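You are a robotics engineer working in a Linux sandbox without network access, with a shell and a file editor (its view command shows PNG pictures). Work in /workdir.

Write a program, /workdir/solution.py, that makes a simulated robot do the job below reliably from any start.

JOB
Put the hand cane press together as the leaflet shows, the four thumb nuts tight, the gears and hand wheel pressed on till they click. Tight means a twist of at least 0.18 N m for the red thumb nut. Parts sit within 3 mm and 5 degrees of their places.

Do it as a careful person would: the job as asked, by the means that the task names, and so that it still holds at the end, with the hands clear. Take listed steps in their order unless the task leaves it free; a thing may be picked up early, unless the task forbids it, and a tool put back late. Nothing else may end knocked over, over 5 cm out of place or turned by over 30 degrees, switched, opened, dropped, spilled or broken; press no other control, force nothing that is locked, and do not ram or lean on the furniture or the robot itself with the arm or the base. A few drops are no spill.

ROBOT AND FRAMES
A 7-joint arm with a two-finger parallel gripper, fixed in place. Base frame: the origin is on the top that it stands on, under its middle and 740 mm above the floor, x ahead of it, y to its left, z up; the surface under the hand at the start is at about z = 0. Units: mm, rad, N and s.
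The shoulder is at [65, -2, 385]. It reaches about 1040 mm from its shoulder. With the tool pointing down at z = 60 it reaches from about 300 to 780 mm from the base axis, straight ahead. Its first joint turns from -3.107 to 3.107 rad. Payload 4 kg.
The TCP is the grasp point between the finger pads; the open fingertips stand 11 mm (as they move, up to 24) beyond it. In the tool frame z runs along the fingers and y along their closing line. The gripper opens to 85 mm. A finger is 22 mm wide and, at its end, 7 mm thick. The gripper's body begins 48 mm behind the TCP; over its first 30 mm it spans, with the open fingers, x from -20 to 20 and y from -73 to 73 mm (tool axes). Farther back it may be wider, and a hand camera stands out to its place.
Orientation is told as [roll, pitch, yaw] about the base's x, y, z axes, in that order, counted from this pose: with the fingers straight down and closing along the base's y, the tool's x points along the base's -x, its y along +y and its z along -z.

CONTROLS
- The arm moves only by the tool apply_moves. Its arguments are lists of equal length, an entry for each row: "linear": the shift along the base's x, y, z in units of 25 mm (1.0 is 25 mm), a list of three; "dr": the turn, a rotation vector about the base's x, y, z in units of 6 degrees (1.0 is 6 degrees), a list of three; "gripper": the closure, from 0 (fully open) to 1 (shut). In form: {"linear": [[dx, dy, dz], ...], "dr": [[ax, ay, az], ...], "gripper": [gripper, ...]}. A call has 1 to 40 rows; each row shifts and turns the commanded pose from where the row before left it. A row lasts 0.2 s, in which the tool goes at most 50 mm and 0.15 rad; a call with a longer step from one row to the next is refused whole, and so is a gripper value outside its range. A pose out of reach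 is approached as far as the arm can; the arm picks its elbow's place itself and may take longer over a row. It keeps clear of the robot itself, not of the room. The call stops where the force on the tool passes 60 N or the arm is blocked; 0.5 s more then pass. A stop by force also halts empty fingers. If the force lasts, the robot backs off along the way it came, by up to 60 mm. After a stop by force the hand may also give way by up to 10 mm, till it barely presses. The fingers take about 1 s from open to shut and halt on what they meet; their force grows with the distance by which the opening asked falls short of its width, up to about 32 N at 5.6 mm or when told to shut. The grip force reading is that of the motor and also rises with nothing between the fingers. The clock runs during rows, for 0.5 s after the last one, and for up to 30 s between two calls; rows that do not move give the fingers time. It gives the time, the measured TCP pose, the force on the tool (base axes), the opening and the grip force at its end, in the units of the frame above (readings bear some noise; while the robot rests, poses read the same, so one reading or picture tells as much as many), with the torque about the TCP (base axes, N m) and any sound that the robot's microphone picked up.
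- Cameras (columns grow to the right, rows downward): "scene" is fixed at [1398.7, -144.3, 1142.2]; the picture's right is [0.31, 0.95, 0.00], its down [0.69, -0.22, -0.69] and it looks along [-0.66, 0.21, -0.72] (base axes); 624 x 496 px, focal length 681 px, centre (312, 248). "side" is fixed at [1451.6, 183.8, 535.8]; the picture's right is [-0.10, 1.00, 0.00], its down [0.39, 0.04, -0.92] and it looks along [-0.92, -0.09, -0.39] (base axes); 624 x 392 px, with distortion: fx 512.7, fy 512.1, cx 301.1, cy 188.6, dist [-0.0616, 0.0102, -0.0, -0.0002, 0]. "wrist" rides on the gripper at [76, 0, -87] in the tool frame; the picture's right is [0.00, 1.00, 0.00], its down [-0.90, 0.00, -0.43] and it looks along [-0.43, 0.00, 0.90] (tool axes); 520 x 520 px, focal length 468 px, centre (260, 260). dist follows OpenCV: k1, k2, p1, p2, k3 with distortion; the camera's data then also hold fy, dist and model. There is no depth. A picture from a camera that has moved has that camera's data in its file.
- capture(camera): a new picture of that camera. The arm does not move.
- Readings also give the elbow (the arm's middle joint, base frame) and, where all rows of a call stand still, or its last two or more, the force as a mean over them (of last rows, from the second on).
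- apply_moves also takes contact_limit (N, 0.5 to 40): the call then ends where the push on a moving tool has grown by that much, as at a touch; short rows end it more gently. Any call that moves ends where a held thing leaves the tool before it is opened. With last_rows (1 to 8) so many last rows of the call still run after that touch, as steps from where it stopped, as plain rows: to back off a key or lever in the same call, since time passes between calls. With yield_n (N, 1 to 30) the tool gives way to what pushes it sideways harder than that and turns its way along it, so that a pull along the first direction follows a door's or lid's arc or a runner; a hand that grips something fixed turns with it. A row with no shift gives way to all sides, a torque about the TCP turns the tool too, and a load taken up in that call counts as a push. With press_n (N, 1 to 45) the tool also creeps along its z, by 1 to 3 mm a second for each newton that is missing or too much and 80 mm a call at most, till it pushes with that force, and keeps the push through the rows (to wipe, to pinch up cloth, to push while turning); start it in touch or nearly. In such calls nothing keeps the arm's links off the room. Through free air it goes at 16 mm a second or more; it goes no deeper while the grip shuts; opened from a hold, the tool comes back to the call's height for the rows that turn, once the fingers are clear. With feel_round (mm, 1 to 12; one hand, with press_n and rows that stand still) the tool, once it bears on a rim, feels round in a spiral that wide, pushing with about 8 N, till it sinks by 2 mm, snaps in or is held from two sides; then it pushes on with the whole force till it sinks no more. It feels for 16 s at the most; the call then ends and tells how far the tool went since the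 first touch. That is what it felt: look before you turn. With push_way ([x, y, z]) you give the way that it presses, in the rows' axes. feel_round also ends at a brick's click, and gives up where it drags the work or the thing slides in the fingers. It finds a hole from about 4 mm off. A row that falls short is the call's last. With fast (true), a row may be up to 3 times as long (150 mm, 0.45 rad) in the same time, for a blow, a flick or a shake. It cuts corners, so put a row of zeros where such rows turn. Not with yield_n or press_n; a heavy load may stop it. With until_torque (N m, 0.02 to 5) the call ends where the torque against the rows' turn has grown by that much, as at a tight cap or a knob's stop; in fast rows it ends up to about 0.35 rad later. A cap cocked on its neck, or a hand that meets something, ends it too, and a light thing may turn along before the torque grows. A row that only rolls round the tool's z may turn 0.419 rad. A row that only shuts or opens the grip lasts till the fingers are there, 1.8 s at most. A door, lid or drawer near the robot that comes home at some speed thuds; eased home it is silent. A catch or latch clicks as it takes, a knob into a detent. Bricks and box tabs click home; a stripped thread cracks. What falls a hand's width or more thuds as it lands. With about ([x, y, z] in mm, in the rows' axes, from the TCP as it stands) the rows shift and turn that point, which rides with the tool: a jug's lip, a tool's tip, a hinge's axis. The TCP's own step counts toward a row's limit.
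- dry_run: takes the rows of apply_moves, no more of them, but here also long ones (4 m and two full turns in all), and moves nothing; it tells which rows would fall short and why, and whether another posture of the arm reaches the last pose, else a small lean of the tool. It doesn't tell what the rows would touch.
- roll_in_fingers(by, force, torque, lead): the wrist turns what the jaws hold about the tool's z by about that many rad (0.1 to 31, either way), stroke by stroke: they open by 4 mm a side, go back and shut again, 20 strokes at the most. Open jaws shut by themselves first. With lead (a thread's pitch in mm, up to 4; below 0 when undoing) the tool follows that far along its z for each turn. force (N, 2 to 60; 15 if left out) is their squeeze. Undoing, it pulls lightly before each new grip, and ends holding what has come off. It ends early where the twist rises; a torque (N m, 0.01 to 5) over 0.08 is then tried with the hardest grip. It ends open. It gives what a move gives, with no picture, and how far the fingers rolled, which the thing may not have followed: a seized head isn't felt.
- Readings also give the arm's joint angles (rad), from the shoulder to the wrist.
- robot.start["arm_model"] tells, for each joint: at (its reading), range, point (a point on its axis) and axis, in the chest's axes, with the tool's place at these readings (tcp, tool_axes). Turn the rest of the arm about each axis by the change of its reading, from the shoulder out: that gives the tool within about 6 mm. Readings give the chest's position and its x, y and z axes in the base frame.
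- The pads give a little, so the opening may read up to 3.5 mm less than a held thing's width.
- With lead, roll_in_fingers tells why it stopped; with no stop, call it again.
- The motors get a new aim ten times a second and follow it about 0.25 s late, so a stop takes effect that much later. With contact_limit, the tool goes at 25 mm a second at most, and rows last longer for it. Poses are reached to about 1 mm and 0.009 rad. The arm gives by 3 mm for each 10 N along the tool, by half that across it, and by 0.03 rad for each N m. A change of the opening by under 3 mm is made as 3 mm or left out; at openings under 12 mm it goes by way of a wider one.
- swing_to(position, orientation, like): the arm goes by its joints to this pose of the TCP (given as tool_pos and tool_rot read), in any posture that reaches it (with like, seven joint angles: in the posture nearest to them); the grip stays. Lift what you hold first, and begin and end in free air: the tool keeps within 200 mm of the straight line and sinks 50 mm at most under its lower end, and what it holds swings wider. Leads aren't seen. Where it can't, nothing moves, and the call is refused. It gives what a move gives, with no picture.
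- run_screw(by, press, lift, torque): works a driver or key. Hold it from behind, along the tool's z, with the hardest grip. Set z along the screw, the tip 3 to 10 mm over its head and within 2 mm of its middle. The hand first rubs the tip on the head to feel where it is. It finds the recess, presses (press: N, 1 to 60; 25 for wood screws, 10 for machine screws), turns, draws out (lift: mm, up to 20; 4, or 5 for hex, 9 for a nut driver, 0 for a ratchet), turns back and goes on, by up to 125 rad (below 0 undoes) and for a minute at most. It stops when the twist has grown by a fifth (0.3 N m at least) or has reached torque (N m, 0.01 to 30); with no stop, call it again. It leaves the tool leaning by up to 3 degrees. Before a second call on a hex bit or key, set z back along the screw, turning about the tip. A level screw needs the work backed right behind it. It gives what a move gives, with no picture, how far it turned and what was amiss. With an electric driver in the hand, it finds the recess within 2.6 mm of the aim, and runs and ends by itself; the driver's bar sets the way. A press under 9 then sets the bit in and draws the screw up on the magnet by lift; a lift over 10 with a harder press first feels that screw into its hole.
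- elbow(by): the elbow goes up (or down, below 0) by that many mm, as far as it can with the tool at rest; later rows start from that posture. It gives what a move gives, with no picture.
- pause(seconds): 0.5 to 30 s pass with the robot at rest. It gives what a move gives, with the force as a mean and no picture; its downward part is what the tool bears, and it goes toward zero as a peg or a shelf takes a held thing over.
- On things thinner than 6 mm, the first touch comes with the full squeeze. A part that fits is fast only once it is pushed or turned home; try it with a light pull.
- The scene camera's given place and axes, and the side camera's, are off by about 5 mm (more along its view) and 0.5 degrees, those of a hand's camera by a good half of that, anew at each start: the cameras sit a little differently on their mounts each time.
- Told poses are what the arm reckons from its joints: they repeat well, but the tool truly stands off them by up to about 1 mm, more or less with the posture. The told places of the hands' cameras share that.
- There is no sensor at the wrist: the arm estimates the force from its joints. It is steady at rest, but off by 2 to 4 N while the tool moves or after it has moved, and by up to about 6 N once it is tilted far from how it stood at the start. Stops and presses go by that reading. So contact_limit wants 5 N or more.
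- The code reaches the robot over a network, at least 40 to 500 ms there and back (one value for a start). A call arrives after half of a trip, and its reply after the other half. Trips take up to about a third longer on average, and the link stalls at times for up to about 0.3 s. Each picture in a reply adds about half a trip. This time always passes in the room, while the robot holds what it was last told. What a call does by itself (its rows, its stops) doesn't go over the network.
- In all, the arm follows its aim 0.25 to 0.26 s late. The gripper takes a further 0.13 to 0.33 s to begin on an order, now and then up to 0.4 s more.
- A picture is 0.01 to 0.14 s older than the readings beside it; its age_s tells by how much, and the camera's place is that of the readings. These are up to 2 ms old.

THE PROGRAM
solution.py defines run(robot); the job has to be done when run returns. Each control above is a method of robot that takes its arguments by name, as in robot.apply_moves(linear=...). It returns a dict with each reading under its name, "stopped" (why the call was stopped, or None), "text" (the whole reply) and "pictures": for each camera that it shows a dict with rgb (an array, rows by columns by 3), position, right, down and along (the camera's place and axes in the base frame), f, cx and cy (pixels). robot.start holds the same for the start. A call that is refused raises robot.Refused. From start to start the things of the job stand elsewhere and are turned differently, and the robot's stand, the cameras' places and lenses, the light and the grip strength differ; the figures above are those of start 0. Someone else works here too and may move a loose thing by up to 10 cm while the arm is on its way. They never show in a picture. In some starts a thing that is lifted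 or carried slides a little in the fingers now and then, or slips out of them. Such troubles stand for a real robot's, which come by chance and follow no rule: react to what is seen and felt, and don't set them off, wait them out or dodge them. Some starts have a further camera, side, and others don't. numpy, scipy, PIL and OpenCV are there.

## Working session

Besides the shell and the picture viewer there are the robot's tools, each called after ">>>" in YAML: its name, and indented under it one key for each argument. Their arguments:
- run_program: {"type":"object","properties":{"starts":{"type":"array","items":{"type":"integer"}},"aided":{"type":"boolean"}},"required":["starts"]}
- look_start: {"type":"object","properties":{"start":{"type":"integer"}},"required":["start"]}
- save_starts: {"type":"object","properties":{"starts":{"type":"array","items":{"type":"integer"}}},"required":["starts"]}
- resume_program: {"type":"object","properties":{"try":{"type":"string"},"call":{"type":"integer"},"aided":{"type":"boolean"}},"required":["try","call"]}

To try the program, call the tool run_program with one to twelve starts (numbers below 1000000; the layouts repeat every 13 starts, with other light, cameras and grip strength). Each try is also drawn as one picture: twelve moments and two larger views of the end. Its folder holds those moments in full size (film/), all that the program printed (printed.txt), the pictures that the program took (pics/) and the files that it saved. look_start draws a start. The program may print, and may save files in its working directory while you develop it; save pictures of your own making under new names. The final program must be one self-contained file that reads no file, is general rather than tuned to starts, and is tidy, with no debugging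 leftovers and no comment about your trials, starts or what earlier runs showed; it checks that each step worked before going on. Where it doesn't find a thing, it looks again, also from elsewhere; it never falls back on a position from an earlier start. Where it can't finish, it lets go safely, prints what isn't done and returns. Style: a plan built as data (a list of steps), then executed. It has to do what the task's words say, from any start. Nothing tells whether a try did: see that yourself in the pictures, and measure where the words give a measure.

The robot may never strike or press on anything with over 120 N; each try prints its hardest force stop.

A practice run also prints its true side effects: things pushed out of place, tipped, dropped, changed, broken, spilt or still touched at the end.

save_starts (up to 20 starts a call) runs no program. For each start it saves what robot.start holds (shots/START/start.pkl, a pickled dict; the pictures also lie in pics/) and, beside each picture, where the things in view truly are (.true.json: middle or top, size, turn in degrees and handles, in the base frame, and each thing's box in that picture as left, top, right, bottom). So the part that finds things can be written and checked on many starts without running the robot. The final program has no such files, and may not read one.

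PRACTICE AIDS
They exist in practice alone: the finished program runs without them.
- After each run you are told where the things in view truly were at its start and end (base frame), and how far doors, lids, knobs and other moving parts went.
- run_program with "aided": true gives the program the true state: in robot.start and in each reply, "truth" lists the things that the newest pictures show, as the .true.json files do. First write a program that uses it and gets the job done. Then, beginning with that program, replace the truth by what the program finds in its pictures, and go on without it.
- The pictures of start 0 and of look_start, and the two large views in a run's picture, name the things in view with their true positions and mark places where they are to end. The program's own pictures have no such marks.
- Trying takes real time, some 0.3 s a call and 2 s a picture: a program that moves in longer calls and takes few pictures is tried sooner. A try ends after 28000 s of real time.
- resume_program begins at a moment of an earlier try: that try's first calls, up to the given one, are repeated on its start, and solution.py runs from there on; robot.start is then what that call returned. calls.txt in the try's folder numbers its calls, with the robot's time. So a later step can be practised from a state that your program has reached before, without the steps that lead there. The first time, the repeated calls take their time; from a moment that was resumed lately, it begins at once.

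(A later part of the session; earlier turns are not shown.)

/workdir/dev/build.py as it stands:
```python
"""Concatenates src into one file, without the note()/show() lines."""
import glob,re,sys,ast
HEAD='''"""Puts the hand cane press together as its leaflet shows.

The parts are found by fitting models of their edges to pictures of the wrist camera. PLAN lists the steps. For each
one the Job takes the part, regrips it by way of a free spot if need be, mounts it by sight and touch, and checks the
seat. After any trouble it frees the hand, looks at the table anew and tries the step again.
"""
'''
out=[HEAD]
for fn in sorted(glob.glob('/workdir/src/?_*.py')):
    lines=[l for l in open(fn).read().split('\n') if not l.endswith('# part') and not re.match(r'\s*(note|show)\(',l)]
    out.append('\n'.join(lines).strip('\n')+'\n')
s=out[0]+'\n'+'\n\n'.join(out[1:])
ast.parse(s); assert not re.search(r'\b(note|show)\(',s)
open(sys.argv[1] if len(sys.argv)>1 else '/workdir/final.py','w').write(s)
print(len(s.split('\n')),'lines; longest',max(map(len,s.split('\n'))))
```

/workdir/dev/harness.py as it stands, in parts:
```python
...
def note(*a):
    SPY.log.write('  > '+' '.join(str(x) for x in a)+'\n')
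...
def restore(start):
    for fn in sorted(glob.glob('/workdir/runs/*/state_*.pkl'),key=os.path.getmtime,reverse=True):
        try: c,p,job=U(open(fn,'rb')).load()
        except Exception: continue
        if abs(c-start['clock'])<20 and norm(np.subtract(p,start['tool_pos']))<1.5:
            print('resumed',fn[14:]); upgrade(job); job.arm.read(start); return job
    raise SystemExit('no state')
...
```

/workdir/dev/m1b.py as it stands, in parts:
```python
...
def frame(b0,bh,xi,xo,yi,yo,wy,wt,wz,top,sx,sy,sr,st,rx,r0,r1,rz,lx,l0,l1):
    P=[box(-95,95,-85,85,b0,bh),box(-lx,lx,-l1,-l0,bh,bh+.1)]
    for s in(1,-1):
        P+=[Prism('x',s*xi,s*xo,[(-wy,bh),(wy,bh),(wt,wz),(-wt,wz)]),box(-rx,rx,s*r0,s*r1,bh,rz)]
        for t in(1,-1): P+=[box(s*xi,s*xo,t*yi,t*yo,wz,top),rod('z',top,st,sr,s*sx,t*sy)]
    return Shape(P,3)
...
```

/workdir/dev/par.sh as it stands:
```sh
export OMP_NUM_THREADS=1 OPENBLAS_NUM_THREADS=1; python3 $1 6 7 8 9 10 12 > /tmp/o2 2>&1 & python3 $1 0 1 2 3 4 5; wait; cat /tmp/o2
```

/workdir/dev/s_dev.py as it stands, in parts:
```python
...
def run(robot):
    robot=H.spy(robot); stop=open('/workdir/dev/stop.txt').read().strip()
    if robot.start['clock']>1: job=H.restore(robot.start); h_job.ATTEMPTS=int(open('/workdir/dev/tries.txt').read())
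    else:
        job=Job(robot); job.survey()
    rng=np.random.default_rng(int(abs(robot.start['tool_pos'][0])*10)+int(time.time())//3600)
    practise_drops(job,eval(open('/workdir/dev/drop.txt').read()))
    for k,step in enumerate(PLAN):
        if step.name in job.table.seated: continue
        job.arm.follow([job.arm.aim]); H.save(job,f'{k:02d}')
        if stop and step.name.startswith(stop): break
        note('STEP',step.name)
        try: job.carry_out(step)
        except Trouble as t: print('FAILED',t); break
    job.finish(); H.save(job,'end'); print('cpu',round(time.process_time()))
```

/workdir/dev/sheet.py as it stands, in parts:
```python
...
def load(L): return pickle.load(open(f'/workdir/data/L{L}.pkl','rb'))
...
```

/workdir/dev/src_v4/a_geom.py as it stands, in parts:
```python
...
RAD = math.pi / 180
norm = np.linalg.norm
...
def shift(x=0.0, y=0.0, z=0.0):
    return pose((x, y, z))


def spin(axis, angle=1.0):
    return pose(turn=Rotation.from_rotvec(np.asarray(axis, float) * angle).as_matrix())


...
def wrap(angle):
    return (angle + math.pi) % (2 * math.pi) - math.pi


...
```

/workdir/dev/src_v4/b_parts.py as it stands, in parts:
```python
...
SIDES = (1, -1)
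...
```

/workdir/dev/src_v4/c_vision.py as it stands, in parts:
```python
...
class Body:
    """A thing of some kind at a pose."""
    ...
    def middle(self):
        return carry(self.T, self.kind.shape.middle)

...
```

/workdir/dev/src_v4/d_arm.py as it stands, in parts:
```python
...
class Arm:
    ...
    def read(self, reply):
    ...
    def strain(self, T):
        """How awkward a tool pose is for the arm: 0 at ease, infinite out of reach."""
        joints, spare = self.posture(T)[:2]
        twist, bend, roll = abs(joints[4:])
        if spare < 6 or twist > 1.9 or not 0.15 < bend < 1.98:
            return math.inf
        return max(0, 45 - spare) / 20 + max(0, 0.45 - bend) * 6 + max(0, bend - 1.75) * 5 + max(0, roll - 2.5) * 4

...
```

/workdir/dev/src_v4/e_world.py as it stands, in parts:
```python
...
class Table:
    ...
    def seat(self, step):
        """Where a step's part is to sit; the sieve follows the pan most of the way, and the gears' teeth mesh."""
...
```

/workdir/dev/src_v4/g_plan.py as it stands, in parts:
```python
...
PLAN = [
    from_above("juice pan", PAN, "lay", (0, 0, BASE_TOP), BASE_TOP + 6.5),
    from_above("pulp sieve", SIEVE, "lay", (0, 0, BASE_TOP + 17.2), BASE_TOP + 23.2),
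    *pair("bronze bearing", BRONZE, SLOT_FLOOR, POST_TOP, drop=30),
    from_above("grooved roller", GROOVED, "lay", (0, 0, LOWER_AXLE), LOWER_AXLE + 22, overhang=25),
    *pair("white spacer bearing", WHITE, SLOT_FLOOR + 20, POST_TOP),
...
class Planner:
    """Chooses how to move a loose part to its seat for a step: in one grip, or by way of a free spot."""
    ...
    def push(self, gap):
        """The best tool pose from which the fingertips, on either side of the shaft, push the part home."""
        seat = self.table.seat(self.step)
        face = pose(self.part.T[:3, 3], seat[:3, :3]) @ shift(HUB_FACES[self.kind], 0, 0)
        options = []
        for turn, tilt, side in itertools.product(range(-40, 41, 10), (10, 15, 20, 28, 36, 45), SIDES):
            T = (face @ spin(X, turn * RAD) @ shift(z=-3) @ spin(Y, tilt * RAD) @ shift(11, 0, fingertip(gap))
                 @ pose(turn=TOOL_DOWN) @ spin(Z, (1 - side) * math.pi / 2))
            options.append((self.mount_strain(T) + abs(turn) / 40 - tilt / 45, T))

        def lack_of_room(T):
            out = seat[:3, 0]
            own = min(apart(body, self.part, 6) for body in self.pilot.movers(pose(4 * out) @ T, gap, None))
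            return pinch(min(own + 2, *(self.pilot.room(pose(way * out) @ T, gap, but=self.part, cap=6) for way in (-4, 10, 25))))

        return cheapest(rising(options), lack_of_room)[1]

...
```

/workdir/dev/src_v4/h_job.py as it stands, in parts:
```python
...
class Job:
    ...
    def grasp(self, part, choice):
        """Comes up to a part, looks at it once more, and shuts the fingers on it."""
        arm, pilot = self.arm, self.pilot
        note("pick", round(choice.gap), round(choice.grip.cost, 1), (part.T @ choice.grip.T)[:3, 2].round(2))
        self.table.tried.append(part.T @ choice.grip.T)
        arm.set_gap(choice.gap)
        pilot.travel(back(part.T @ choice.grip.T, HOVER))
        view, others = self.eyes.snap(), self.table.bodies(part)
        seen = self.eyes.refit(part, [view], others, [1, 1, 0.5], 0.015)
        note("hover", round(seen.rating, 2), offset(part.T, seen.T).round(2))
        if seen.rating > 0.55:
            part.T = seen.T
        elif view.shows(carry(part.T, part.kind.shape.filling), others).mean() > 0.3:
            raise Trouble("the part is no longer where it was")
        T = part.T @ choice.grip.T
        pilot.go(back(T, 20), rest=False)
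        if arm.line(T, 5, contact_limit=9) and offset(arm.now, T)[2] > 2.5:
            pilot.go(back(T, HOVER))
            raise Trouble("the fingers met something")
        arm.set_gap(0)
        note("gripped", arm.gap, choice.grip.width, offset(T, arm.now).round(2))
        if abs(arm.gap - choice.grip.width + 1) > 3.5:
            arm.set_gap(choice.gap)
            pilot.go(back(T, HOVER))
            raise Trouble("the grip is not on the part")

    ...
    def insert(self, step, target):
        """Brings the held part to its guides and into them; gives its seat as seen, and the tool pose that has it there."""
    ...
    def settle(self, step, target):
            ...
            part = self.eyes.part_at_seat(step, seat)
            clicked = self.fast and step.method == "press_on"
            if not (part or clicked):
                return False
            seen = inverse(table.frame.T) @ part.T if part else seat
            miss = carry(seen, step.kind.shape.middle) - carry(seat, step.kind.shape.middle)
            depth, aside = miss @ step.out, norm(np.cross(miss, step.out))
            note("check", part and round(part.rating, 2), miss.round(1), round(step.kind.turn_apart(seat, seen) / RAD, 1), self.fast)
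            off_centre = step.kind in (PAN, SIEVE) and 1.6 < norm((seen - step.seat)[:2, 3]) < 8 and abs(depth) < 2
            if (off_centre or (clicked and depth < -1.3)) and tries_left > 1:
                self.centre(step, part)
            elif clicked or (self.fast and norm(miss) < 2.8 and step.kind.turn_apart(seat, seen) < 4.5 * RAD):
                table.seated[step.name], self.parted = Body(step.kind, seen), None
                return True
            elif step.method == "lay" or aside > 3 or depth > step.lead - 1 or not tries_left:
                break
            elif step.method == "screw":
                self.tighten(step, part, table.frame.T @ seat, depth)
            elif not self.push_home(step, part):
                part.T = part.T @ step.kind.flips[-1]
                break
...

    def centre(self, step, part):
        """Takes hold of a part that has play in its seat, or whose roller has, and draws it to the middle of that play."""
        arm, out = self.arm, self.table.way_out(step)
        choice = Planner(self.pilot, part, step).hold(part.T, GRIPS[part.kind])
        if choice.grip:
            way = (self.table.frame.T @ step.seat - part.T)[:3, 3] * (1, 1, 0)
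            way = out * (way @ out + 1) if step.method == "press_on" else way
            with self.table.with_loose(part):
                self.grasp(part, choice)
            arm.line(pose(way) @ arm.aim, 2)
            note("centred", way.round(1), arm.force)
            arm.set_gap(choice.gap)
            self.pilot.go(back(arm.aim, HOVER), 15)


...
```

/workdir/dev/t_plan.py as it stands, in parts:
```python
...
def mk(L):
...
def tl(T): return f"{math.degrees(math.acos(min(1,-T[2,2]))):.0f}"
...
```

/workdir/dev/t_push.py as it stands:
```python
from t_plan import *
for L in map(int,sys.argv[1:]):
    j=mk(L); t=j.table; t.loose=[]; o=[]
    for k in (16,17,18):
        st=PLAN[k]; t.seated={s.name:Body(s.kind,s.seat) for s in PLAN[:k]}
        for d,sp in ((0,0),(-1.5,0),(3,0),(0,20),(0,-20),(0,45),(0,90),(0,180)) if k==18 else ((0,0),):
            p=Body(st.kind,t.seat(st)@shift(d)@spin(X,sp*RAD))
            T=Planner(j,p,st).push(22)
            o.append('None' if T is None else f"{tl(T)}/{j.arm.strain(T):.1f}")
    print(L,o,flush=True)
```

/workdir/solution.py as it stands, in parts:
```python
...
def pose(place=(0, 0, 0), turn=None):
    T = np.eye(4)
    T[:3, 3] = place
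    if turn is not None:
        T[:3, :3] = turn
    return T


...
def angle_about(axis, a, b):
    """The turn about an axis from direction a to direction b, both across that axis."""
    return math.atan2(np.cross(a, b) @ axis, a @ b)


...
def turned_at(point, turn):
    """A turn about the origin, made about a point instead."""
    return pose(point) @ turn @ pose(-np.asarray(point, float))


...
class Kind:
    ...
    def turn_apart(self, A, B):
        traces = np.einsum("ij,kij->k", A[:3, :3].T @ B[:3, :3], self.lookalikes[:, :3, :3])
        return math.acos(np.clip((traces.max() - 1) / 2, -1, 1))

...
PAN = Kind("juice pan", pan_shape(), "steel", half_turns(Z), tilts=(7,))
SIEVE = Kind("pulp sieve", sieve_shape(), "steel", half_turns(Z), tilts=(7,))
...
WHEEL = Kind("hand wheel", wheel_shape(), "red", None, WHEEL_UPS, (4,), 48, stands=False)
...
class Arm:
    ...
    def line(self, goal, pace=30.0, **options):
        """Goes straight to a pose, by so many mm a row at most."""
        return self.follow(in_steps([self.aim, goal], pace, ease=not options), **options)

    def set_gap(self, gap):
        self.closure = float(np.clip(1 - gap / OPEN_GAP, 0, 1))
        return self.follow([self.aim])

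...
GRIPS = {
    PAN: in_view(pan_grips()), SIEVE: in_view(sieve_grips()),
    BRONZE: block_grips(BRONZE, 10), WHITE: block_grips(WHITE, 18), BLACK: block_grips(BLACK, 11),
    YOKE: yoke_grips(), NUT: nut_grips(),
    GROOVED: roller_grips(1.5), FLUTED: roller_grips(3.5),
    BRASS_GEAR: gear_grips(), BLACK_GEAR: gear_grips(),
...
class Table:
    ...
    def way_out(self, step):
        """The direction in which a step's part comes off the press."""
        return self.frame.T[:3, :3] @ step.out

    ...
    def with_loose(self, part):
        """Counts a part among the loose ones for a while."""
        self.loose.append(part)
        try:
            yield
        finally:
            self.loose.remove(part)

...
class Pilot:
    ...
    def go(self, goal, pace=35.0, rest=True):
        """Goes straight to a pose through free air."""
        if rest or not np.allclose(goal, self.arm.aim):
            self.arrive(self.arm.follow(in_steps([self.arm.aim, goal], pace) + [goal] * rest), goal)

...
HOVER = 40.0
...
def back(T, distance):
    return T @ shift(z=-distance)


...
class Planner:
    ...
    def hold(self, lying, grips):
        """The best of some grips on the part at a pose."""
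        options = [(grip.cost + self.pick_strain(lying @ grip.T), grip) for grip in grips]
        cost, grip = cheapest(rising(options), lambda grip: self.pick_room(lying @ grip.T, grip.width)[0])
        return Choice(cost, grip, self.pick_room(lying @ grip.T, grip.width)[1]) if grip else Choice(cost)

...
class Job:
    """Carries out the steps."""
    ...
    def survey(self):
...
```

```bash
cd /workdir; python3 - <<'E'
p='src/g_plan.py'; s=open(p).read()
s=s.replace("itertools.product(range(-40, 41, 10), (10, 15, 20, 28, 36, 45), SIDES)","itertools.product(range(-65, 66, 5), (5, 7, 10, 15, 20, 28, 36, 45), SIDES)")
open(p,'w').write(s)
E
cd dev; cat > t_sweep.py <<'E'
from t_plan import *
if sys.argv[1]=='list':
    for L in (0,1,2,3,4,5,6,7,8,9,10,12):
        j=mk(L); T=j.table.frame.T; v=T[:2,3]-j.arm.shoulder[:2]
        print(L,j.arm.shoulder.round(),round(norm(v)),round(wrap(math.atan2(T[1,0],T[0,0])-math.atan2(v[1],v[0]))/RAD), [round(norm(b.middle[:2]-j.arm.shoulder[:2])) for b in j.table.boards])
    sys.exit()
j=mk(9); t=j.table; t.loose=[]; t.fixtures=t.fixtures[:1]; t.boards=[]
for d in map(int,sys.argv[1:]):
  for yaw in range(0,181,20):
    t.frame.T=shift(j.arm.shoulder[0]+d,0)@spin(Z,yaw*RAD); o=[]
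    for k in (16,17,18):
        st=PLAN[k]; t.seated={s.name:Body(s.kind,s.seat) for s in PLAN[:k]}
        for dd,sp in ((0,0),(2,0),(0,7),(0,-7),(0,20),(0,-20)) if k==18 else ((0,0),):
            p=Body(st.kind,t.seat(st)@shift(dd)@spin(X,sp*RAD))
            T=Planner(j,p,st).push(22)
            o.append('None' if T is None else f"{tl(T)}/{j.arm.strain(T):.1f}")
    print(d,yaw,*o,flush=True)
E
python3 t_sweep.py list; export OMP_NUM_THREADS=1; (timeout 500 python3 t_sweep.py 520 600 > /tmp/o2 & timeout 500 python3 t_sweep.py 380 450; wait; cat /tmp/o2)
```

```text
0 [ 60.  -0. 385.] 498 -135 [470, 609]
1 [ 60.   0. 385.] 401 158 [647, 306]
2 [ 60.   0. 385.] 523 -33 [725, 413]
3 [ 60.  -0. 385.] 446 -56 [743, 370]
4 [ 60.  -0. 385.] 521 -123 [364, 723]
5 [ 60.   0. 385.] 547 135 [751, 315]
6 [ 60.   0. 385.] 516 137 [728, 351]
7 [ 60.  -0. 385.] 430 90 [722, 365]
8 [ 60.  -0. 385.] 538 -33 [745, 312]
9 [ 60.  -0. 385.] 520 -44 [744, 379]
10 [ 60.   0. 385.] 503 -123 [724, 359]
12 [ 60.   0. 385.] 458 -133 [700, 272]
380 0 28/0.0 22/0.0 20/0.0 20/0.0 21/0.0 21/0.0 28/0.0 28/0.0
380 20 28/0.0 22/0.0 20/0.0 20/0.0 21/0.0 28/0.0 28/0.0 31/0.0
380 40 36/0.0 29/0.0 28/0.0 28/0.0 28/0.0 28/0.0 36/0.0 36/0.0
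380 60 45/0.0 37/0.0 36/0.0 36/0.0 36/0.0 36/0.0 36/0.0 36/0.0
380 80 45/0.0 37/0.0 36/0.0 36/0.0 36/0.0 36/0.0 36/0.0 36/0.0
380 100 45/0.0 37/0.0 36/0.0 36/0.0 36/0.0 36/0.0 36/0.0 36/0.0
380 120 45/0.0 37/0.0 36/0.0 36/0.0 36/0.0 36/0.0 36/0.0 36/0.0
380 140 45/0.1 37/0.0 37/0.0 46/0.0 37/0.0 37/0.0 37/0.0 37/0.0
380 160 55/0.0 20/0.0 48/0.0 48/0.0 48/0.0 48/0.0 21/0.0 48/0.0
380 180 60/0.0 39/0.0 64/0.0 62/0.0 50/0.0 50/0.0 40/0.0 40/0.0
450 0 15/0.0 13/0.0 10/0.0 10/0.0 11/0.0 11/0.0 22/0.0 22/0.0
450 20 20/0.0 13/0.0 10/0.0 10/0.0 11/0.0 11/0.0 21/0.0 25/0.0
450 40 20/0.0 17/0.0 15/0.0 15/0.0 16/0.0 21/0.0 21/0.0 28/0.0
450 60 36/0.0 22/0.0 28/0.0 28/0.0 28/0.0 28/0.0 37/0.0 37/0.0
450 80 45/0.0 37/0.0 36/0.0 36/0.0 36/0.0 36/0.0 36/0.0 36/0.0
450 100 45/0.0 37/0.0 36/0.0 36/0.0 36/0.0 36/0.0 36/0.0 36/0.0
450 120 45/0.0 37/0.0 36/0.0 36/0.0 36/0.0 36/0.0 36/0.0 36/0.0
450 140 45/0.0 37/0.0 36/0.0 36/0.0 36/0.0 36/0.0 36/0.0 36/0.0
450 160 52/0.0 17/0.0 46/0.0 46/0.0 11/0.0 46/0.0 28/0.0 46/0.0
450 180 60/0.0 20/0.0 64/0.0 64/0.0 60/0.0 60/0.0 21/0.0 21/0.0
520 0 5/2.6 10/0.0 5/0.0 5/0.0 7/0.0 7/0.0 16/0.0 16/0.0
520 20 5/1.5 12/0.0 5/0.0 5/0.0 7/0.0 11/0.0 40/0.0 21/0.0
520 40 7/0.5 7/0.0 5/0.0 5/0.0 7/0.0 9/0.0 42/0.0 22/0.0
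520 60 20/0.0 11/0.0 15/0.0 15/0.0 11/0.0 21/0.0 48/0.0 34/0.0
520 80 36/0.0 29/0.0 36/0.0 36/0.0 36/0.0 36/0.0 36/0.0 36/0.0
520 100 45/0.0 37/0.0 36/0.0 36/0.0 36/0.0 36/0.0 36/0.0 36/0.0
520 120 45/0.0 37/0.0 36/0.0 36/0.0 36/0.0 36/0.0 36/0.0 36/0.0
520 140 45/0.0 37/0.0 36/0.0 36/0.0 36/0.0 36/0.0 36/0.0 36/0.0
520 160 50/0.0 29/0.0 41/0.0 41/0.0 30/0.0 41/0.0 31/0.0 41/0.0
520 180 5/1.0 15/0.0 5/0.4 5/0.5 11/0.1 11/0.4 22/0.0 22/0.0
600 0 None None None None None None None None
600 20 None None None None None None None None
600 40 60/0.0 31/0.0 60/0.0 60/0.0 50/0.0 65/0.0 40/0.0 21/0.0
600 60 5/0.0 13/0.0 7/0.0 7/0.0 50/0.0 11/0.0 44/0.0 22/0.0
600 80 20/0.0 8/0.0 10/0.0 10/0.0 41/0.0 21/0.0 41/0.0 31/0.0
600 100 45/0.0 37/0.0 36/0.0 36/0.0 36/0.0 36/0.0 36/0.0 36/0.0
600 120 45/0.0 37/0.0 36/0.0 36/0.0 36/0.0 36/0.0 36/0.0 36/0.0
600 140 45/0.0 37/0.0 36/0.0 36/0.0 36/0.0 36/0.0 36/0.0 36/0.0
600 160 5/0.0 37/0.0 37/0.0 37/0.0 37/0.0 37/0.0 37/0.0 37/0.0
600 180 5/0.0 11/0.0 5/0.0 5/0.0 7/0.0 7/0.0 25/0.0 25/0.0
```

>>> save_starts:
  starts: [47]

```text
shots/47: start.pkl, pics/000_scene.true.json, pics/000_wrist.true.json, pics/000_side.true.json
```

```bash
cd /workdir; python3 - <<'E'
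p='dev/s_dev.py'; s=open(p).read()
s=s.replace("""    if robot.start['clock']>1: job=H.restore(robot.start); h_job.ATTEMPTS=int(open('/workdir/dev/tries.txt').read())
""","""    fresh=eval(open('/workdir/dev/fresh.txt').read())
    if robot.start['clock']>1 and fresh:
        now=robot.start; robot.start=pickle.load(open(f'/workdir/shots/{fresh[0]}/start.pkl','rb')); job=Job(robot); job.arm.read(now); job.arm.aim=job.arm.now
        job.table.seated={s.name:Body(s.kind,s.seat) for s in PLAN[:fresh[1]]}; job.survey(); h_job.ATTEMPTS=int(open('/workdir/dev/tries.txt').read())
    elif robot.start['clock']>1: job=H.restore(robot.start); h_job.ATTEMPTS=int(open('/workdir/dev/tries.txt').read())
""")
open(p,'w').write(s)
E
echo "(47,18)" > dev/fresh.txt; echo 2 > dev/tries.txt; cp dev/s_dev.py solution.py; cd dev; bash par.sh t_push.py
```

```text
0 ['45/0.0', '37/0.0', '36/0.0', '36/0.0', '45/0.0', '36/0.0', '36/0.0', '36/0.0', '36/0.0', '36/0.0']
1 ['60/0.0', '15/0.0', '40/0.0', '40/0.0', '40/0.0', '25/0.0', '44/0.0', '40/0.0', '17/0.0', '17/0.0']
2 ['7/0.9', '11/0.0', '5/0.0', '5/0.0', '5/0.0', '21/0.0', '41/0.0', '46/0.0', '7/0.0', '7/0.0']
3 ['28/0.0', '37/0.0', '28/0.0', '28/0.0', '28/0.0', '39/0.0', '39/0.0', '39/0.0', '28/0.0', '28/0.0']
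4 ['45/0.0', '37/0.0', '36/0.0', '36/0.0', '45/0.0', '36/0.0', '36/0.0', '36/0.0', '36/0.0', '36/0.0']
5 ['36/0.0', '37/0.0', '36/0.0', '36/0.0', '45/0.0', '36/0.0', '36/0.0', '36/0.0', '36/0.0', '36/0.0']
6 ['36/0.0', '37/0.0', '36/0.0', '36/0.0', '36/0.0', '36/0.0', '36/0.0', '36/0.0', '36/0.0', '36/0.0']
7 ['45/0.0', '37/0.0', '36/0.0', '36/0.0', '45/0.0', '36/0.0', '36/0.0', '36/0.0', '36/0.0', '36/0.0']
8 ['5/0.8', '10/0.0', '5/0.0', '5/0.0', '5/0.0', '21/0.0', '41/0.0', '46/0.0', '16/0.0', '16/0.0']
9 ['7/0.3', '14/0.0', '7/0.0', '7/0.0', '5/0.0', '25/0.0', '44/0.0', '48/0.0', '7/0.0', '7/0.0']
10 ['45/0.0', '37/0.0', '36/0.0', '36/0.0', '45/0.0', '36/0.0', '36/0.0', '36/0.0', '36/0.0', '36/0.0']
12 ['45/0.0', '37/0.0', '36/0.0', '36/0.0', '45/0.0', '36/0.0', '36/0.0', '36/0.0', '36/0.0', '36/0.0']
```

>>> resume_program:
  try: "034_start47"
  call: 885

```text
start 47: the program ran to its end; ended at 3043 s after 120 calls; force stops 0; side effects: none; picture: runs/036_start47/film.png
truly, at the start (base frame, mm): green cane press frame middle [421.0, 399.0, 95.0], turned 15.0 degrees; steel juice pan middle [298.0, 4.0, 20.0], turned -136.0 degrees; pulp sieve middle [276.0, 194.0, 19.0], turned 14.0 degrees; bronze bearing middle [412.0, -3.0, 18.0], turned 161.0 degrees; white spacer bearing middle [468.0, -47.0, 23.0], turned 177.0 degrees; black pressure bearing middle [373.0, 130.0, 27.0], turned 142.0 degrees; green yoke middle [422.0, 181.0, 14.0], turned 90.0 degrees; bronze bearing middle [463.0, 18.0, 18.0], turned 90.0 degrees; white spacer bearing middle [462.0, 73.0, 31.0], turned 90.0 degrees; black pressure bearing middle [475.0, 120.0, 27.0], turned -154.0 degrees; green yoke middle [422.0, 235.0, 14.0], turned 90.0 degrees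; grooved short roller middle [304.0, 673.0, 30.0], turned -175.0 degrees; fluted long roller middle [228.0, 675.0, 30.0], turned -173.0 degrees; red thumb nut middle [452.0, 589.0, 16.0], turned 96.0 degrees; red thumb nut middle [498.0, 579.0, 16.0], turned -11.0 degrees; red thumb nut middle [399.0, 561.0, 16.0], turned 134.0 degrees
truly, at the end (base frame, mm): green cane press frame middle [421.0, 399.0, 95.0], turned 15.0 degrees; steel juice pan middle [422.0, 399.0, 28.0], turned -165.0 degrees; pulp sieve middle [423.0, 399.0, 44.0], turned 15.0 degrees; bronze bearing middle [359.0, 383.0, 75.0], turned -165.0 degrees; white spacer bearing middle [359.0, 383.0, 108.0], turned 15.0 degrees; black pressure bearing middle [359.0, 383.0, 150.0], turned 15.0 degrees; green yoke middle [360.0, 383.0, 174.0], turned 15.0 degrees; bronze bearing middle [483.0, 416.0, 75.0], turned 15.0 degrees; white spacer bearing middle [483.0, 416.0, 108.0], turned 15.0 degrees; black pressure bearing middle [483.0, 416.0, 150.0], turned -165.0 degrees; green yoke middle [483.0, 417.0, 174.0], turned 16.0 degrees; grooved short roller middle [429.0, 402.0, 84.0], turned -82.0 degrees; fluted long roller middle [440.0, 404.0, 130.0], turned 130.0 degrees; red thumb nut middle [367.0, 357.0, 187.0], turned -2.0 degrees; red thumb nut middle [352.0, 409.0, 187.0], turned -109.0 degrees; red thumb nut middle [476.0, 442.0, 187.0], turned 132.0 degrees
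The press is put together.
cpu 52
```

```bash
cd /workdir; sed -n '/STEP hand/,$p' runs/036_start47/log.txt | cut -c1-170 | tail -62
```

```text
  > entered None 12.7 lead 20
#77 t2957.0 capture  {'camera': 'wrist'} 
  > depth 0.92 [13.23 -0.05  0.18 -0.   -0.01  0.  ]
#78 t2960.1 apply_moves 9 {'contact_limit': 12} p[535.4, 438.3, 194.1] f[-0.4, 1.6, -2.1] gap15.6/40.1 J0.017,-0.894 stopped in row 9: the force on the tool changed by as
  > shoved 12 -2.8 False
#79 t2961.9 apply_moves 6 {'contact_limit': 21} p[535.1, 436.8, 195.4] f[1.9, 2.7, -1.9] gap15.6/39.8 J0.026,-0.922 stopped in row 6: the force on the tool changed by as 
  > shoved 21 -3.5 False
#80 t2963.2 apply_moves 3  p[535.2, 435.3, 196.8] f[2.9, 3.6, -3.5] gap15.6/39.7 J0.035,-0.951  
  > pulled -3.8 3.7345303711187388
#81 t2963.2 capture  {'camera': 'wrist'} 
  > depth 0.93 [-0.46 -2.02  2.42  0.02 -0.06 -0.01]
#82 t2966.1 apply_moves 1  p[535.5, 435.2, 197.1] f[0.2, 2.0, 1.9] gap26.9/0.1 J0.033,-0.948  {'mean force': [0.38, 1.97, -0.04]}
#83 t2967.6 apply_moves 4  p[581.2, 449.4, 196.2] f[-1.6, 0.9, 2.8] gap26.9/0.1 J0.03,-0.805  
#84 t2969.3 apply_moves 1  p[581.2, 449.5, 196.7] f[-1.3, 0.9, 3.2] gap85.2/0.1 J0.03,-0.805  {'mean force': [-1.52, 0.69, 3.09]}
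#85 t2972.1 swing_to   p[557.0, 438.3, 260.9] f[-0.6, 0.6, 0.7] gap85.2/0.1 J0.007,-0.365  
#86 t2973.2 apply_moves 2  p[557.0, 438.4, 261.0] f[-0.9, 0.7, 1.0] gap85.2/0.2 J0.007,-0.367  {'mean force': [-0.86, 0.72, 1.0]}
#87 t2973.2 capture  {'camera': 'wrist'} 
#88 t2978.5 swing_to   p[541.6, 367.4, 248.6] f[-1.3, 1.6, 1.4] gap85.2/0.0 J0.033,-1.735  
#89 t2979.6 apply_moves 2  p[541.7, 367.4, 248.4] f[-1.3, 1.5, 1.5] gap85.2/0.1 J0.033,-1.733  {'mean force': [-1.28, 1.61, 1.47]}
#90 t2979.6 capture  {'camera': 'wrist'} 
  > register 0.96 [ 0.053 -0.129 -0.226  0.001 -0.002 -0.001]
  > check 1.01 [ 0.1 -1.2 -1.5] 10.0 False
#91 t2984.1 apply_moves 1  p[541.7, 367.4, 248.5] f[-1.2, 1.6, 1.6] gap22.3/0.1 J0.033,-1.733  {'mean force': [-1.24, 1.61, 1.5]}
#92 t2989.4 swing_to   p[569.8, 433.7, 219.0] f[-0.2, 1.2, 1.4] gap22.3/0.1 J-0.031,-0.246  
#93 t2991.1 apply_moves 5  p[570.1, 433.2, 148.0] f[-0.8, 0.8, 0.9] gap22.3/0.1 J-0.038,-0.209  
#94 t2994.5 apply_moves 13 {'contact_limit': 12} p[543.6, 424.8, 149.3] f[1.2, 1.9, 2.6] gap22.3/0.5 J-0.028,-0.182 stopped in row 13: the force on the tool changed by as
  > shoved 12 -2.5 True
#95 t2996.4 apply_moves 6  p[569.1, 432.4, 148.6] f[-1.2, 0.1, 2.3] gap22.3/0.0 J-0.021,-0.195  
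#96 t2998.3 apply_moves 1  p[569.1, 432.4, 148.5] f[-1.5, 0.3, 2.3] gap85.2/0.0 J-0.021,-0.195  {'mean force': [-1.31, 0.23, 2.33]}
#97 t3000.4 apply_moves 6  p[556.3, 438.4, 261.2] f[-0.8, 0.8, 1.8] gap85.2/0.0 J0.11,-0.332  
#98 t3000.4 capture  {'camera': 'wrist'} 
#99 t3005.8 swing_to   p[542.0, 366.5, 247.7] f[-0.4, 1.6, 2.3] gap85.2/0.1 J0.03,-1.731  
#100 t3006.9 apply_moves 2  p[542.0, 366.7, 247.8] f[-0.3, 1.4, 2.2] gap85.2/0.1 J0.03,-1.73  {'mean force': [-0.33, 1.58, 2.23]}
#101 t3006.9 capture  {'camera': 'wrist'} 
  > register 0.94 [-0.321  0.144 -0.344  0.001  0.     0.003]
  > check 1.03 [-2.  -1.8 -0.4] 12.2 True
  > pick 33 0.0 [-0.05  0.2  -0.98]
#102 t3011.2 apply_moves 1  p[542.0, 366.7, 247.8] f[-0.3, 1.5, 2.1] gap33.1/0.1 J0.03,-1.73  {'mean force': [-0.28, 1.58, 2.18]}
#103 t3016.4 swing_to   p[544.8, 408.8, 234.5] f[-0.8, -0.3, 2.0] gap33.1/0.2 J-0.024,-0.274  
#104 t3017.5 apply_moves 2  p[544.8, 408.8, 234.5] f[-0.9, -0.2, 1.9] gap33.1/0.0 J-0.024,-0.276  {'mean force': [-0.83, -0.15, 1.86]}
#105 t3017.5 capture  {'camera': 'wrist'} 
  > hover 0.94 [ 0.82 -0.02 -0.59 -0.    0.    0.  ]
#106 t3018.9 apply_moves 2  p[544.5, 412.9, 213.4] f[-1.1, -0.5, 1.6] gap33.1/0.0 J-0.026,-0.272  
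#107 t3020.4 apply_moves 4 {'contact_limit': 9} p[543.2, 416.9, 193.9] f[-1.5, 0.3, 2.2] gap33.1/0.1 J-0.028,-0.271  
#108 t3022.1 apply_moves 1  p[543.4, 416.8, 194.1] f[-1.0, 1.1, 1.7] gap15.6/40.4 J-0.031,-0.264  {'mean force': [-1.19, 0.8, 1.82]}
  > gripped 15.6 15 [-0.44 -0.01  0.34  0.   -0.   -0.  ]
#109 t3023.4 apply_moves 3  p[545.7, 417.5, 194.3] f[-3.4, 0.5, 1.9] gap15.6/39.6 J-0.031,-0.262  
  > centred [2.9 0.8 0. ] [-3.4  0.5  1.9]
#110 t3024.9 apply_moves 1  p[546.4, 417.8, 194.1] f[-1.3, 1.4, 1.1] gap32.9/0.1 J-0.03,-0.265  {'mean force': [-2.19, 0.89, 1.18]}
#111 t3026.6 apply_moves 5  p[548.7, 409.4, 233.6] f[-1.0, 1.6, 0.6] gap32.9/0.0 J-0.028,-0.271  
#112 t3028.2 apply_moves 1  p[548.6, 409.5, 233.3] f[-1.0, 1.7, 0.8] gap85.2/0.1 J-0.028,-0.271  {'mean force': [-0.94, 1.66, 0.82]}
#113 t3029.9 apply_moves 4  p[556.3, 439.2, 261.2] f[-0.8, 0.4, 0.6] gap85.2/0.1 J0.059,-0.349  
#114 t3029.9 capture  {'camera': 'wrist'} 
#115 t3035.4 swing_to   p[541.0, 367.1, 248.0] f[0.1, 0.2, 0.5] gap85.2/0.0 J0.026,-1.731  
#116 t3036.5 apply_moves 2  p[541.0, 367.1, 248.0] f[0.1, 0.1, 0.5] gap85.2/0.0 J0.026,-1.731  {'mean force': [0.06, 0.21, 0.69]}
#117 t3036.5 capture  {'camera': 'wrist'} 
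  > register 0.95 [ 0.255 -0.222 -0.195  0.001 -0.002 -0.002]
  > check 1.01 [ 0.7 -1.4 -1.2] 11.3 True
#118 t3040.2 apply_moves 2  p[541.0, 367.1, 248.0] f[0.1, 0.1, 0.7] gap85.2/0.0 J0.026,-1.731  {'mean force': [0.07, 0.21, 0.7]}
#119 t3041.0 apply_moves 1  p[541.0, 367.1, 248.0] f[0.1, 0.0, 0.7] gap85.2/0.0 J0.026,-1.731  {'mean force': [0.09, 0.19, 0.64]}
#120 t3042.8 apply_moves 5  p[541.5, 366.9, 333.8] f[-1.5, -0.1, 1.7] gap85.2/0.1 J0.049,-1.798  
  > STATE end
```

```bash
cd /workdir; for d in runs/02[78]_* runs/030_* runs/03[1-6]_*; do [ -f $d/log.txt ] && echo "$d $(sed -n '/STEP hand/,$p' $d/log.txt | grep '> check' | cut -c10-60 | tr '\n' '|')"; done; for d in runs/028_* runs/030_*; do echo "$d $(sed -n '/STEP juice/,/STEP bronze/p' $d/log.txt | grep '> check\|> centred' | cut -c4-40 | tr '\n' '|')"; done
```

```text
runs/027_start9  0.93 [-0.8 -0.9 -0.1] 0.5 False| 0.97 [-2.2 -1.2  0.3] 0.5 True|
runs/028_start26  1.0 [-1.1 -0.   0.4] 1.7 False| 1.02 [-2.1  0.3  0.4] 1.3 True| 1.01 [ 0.6 -0.1  1.1] 1.8 True|
runs/028_start27  0.93 [-0.9  0.2  0.5] 0.8 False| 0.94 [-2.3  0.2  0.8] 1.0 True| 0.94 [-0.4  0.   0.8] 1.0 True|
runs/028_start28  0.96 [-1.  -1.  -0.2] 0.6 False| 0.98 [-2.  -1.3  0.3] 0.9 True| 0.97 [-0.6 -1.   0.3] 0.3 True|
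runs/028_start29 
runs/028_start30  0.95 [ 8.5 -0.4 -0.9] 7.0 False| 0.96 [-2.3  0.7  0.5] 94.4 True| 0.94 [-2.2  0.6  0.9] 5.5 True|
runs/028_start31 
runs/030_start32  0.97 [ 0.  -0.4  0.3] 4.6 False| 0.96 [-2.  -0.8  1.1] 4.8 True| 0.98 [ 0.  -0.4  0.9] 0.6 True|
runs/030_start33  0.96 [-2.1  0.5  0.1] 2.5 False| 0.94 [-2.3  0.1  0.5] 0.2 True| 0.98 [-0.7  0.3  0.5] 2.0 True|
runs/030_start34 
runs/030_start35  1.0 [-0.6 -1.1  0.3] 0.8 False| 0.99 [-2.  -1.3  0.7] 0.7 True| 0.99 [ 0.1 -1.1  0.3] 0.7 True|
runs/030_start36 
runs/030_start38  0.98 [-2.2  0.   0.9] 1.1 False| 0.98 [-2.2  0.   1.3] 1.1 True| 1.06 [ 0.8 -0.8  1.2] 1.3 True|
runs/031_start9 
runs/032_start9 
runs/033_start9  1.0 [-1.  -1.  -0.3] 1.7 False| 1.0 [-2.3 -1.2  0. ] 1.9 True| 0.97 [-0.1 -0.3  0. ] 1.7 True|
runs/036_start47  1.01 [ 0.1 -1.2 -1.5] 10.0 False| 1.03 [-2.  -1.8 -0.4] 12.2 True| 1.01 [ 0.7 -1.4 -1.2] 11.3 True|
runs/028_start26  check 0.91 [ 0.7 -1.3  1. ] 0.4 True| check 1.06 [-0.9  0.4  0.1] 0.4 True|
runs/028_start27  check 0.92 [-0.2 -1.2  0.6] 0.5 True| check 1.02 [-0.  -0.4  0.3] 0.2 True|
runs/028_start28  check 0.92 [ 1.2 -1.4  0.7] 0.1 True| check 1.02 [0.4 0.9 0.2] 0.2 True|
runs/028_start29  check 0.94 [ 0.5 -0.3  0.6] 0.4 True| check 1.0 [0.1 0.6 0.2] 0.2 True|
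runs/028_start30  check 0.92 [-0.4  0.1  0.7] 0.2 True| check 1.04 [-2.3  1.2  0.6] 0.6 True|
runs/028_start31  check 0.92 [-1.2 -0.   0.7] 0.3 True| check 1.03 [-0.9 -0.2  0.4] 0.3 True|
runs/030_start32  check 0.91 [-0.6 -1.4  0.9] 0.3 True| check 0.99 [-1.5  0.1  0. ] 0.4 True| centred [-1.9 -0.9 -0. ] [-0.2  0.5 | check 0.99 [0.8 1.1 0.1] 0.2 True|
runs/030_start33  check 0.88 [0.4 0.4 0.7] 0.2 True| check 0.97 [ 0.  -1.5  1.1] 0.5 True|
runs/030_start34  check 0.91 [ 1.2 -0.7  0.6] 0.2 True| check 1.01 [-0.3 -0.1  0.5] 0.3 True|
runs/030_start35  check 0.93 [1.5 1.5 0.6] 0.1 True| centred [-2.1 -0.1 -0. ] [-0.5 -1.  | check 0.94 [ 0.2 -0.5  0.6] 0.0 True| check 1.0 [-0.4 -0.3  0.3] 0.2 True|
runs/030_start36  check 0.91 [0.3 1.5 0.7] 0.5 True| check 1.06 [-0.  -0.5  0.5] 0.5 True|
runs/030_start38  check 0.88 [-0.7  0.8  0.6] 0.4 True| check 1.07 [1.1 0.4 0.8] 0.4 True|
```

```bash
cd /workdir; python3 - <<'E'
p='src/h_job.py'; s=open(p).read()
old=s[s.index("            off_centre = step.kind in (PAN, SIEVE)"):s.index("                table.seated[step.name], self.parted = Body")]
new='''            askew = step.kind.turn_apart(seat, seen) > 4.5 * RAD
            off_centre = step.kind in (PAN, SIEVE) and 1.4 < norm((seen - step.seat)[:2, 3]) < 8 and abs(depth) < 2
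            if (off_centre or (clicked and (depth < -1.3 or (askew and step.kind is WHEEL)))) and tries_left > 1:
                self.centre(step, part)
            elif clicked or (self.fast and norm(miss) < 2.8 and not askew):
'''
s=s.replace(old,new)
old=s[s.index("    def centre(self, step, part):"):s.index("            arm.set_gap(choice.gap)\n            self.pilot.go(back(arm.aim, HOVER), 15)")]
new='''    def centre(self, step, part):
        """Draws a part that has play in its seat, or whose roller has, to the middle of that play; turns the wheel's knob up."""
        arm, out = self.arm, self.table.way_out(step)
        choice = Planner(self.pilot, part, step).hold(part.T, GRIPS[part.kind])
        if choice.grip:
            way = (self.table.frame.T @ step.seat - part.T)[:3, 3] * (1, 1, 0)
            way = out * (way @ out + 0.6) if step.method == "press_on" else way
            turn = np.clip(angle_about(out, part.T[:3, 2], Z), -0.3, 0.3) if step.kind is WHEEL else 0
            with self.table.with_loose(part):
                self.grasp(part, choice)
            arm.line(pose(way) @ turned_at(part.T[:3, 3], spin(out, turn)) @ arm.aim, 2)
            note("centred", way.round(1), round(turn / RAD), arm.force)
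'''
s=s.replace(old,new); open(p,'w').write(s)
E
echo "None" > dev/fresh.txt; echo 9 > dev/tries.txt
echo "{str(n):float(rng.uniform(70,230)) for n in rng.choice(['juice pan','pulp sieve','bronze bearing on the drive side','grooved roller','white spacer bearing on the far side','fluted roller','yoke on the drive side','thumb nut 1','thumb nut 3','hand wheel'],3,replace=False)}" > dev/drop.txt
cp dev/s_dev.py solution.py; python3 dev/build.py; python3 -c "
import sys; sys.path.insert(0,'/workdir'); import final, numpy as np
rng=np.random.default_rng(1); print(eval(open('dev/drop.txt').read()))"
```

```text
2207 lines; longest 150
{'white spacer bearing on the far side': 221.78391154195901, 'grooved roller': 119.89303232167768, 'thumb nut 1': 137.7322318356121}
```

```bash
cd /workdir; sed -i 's/(way @ out + 0.6)/(way @ out + 1)/' src/h_job.py; grep -n "way @ out" src/h_job.py
```

```text
389:            way = out * (way @ out + 1) if step.method == "press_on" else way
```

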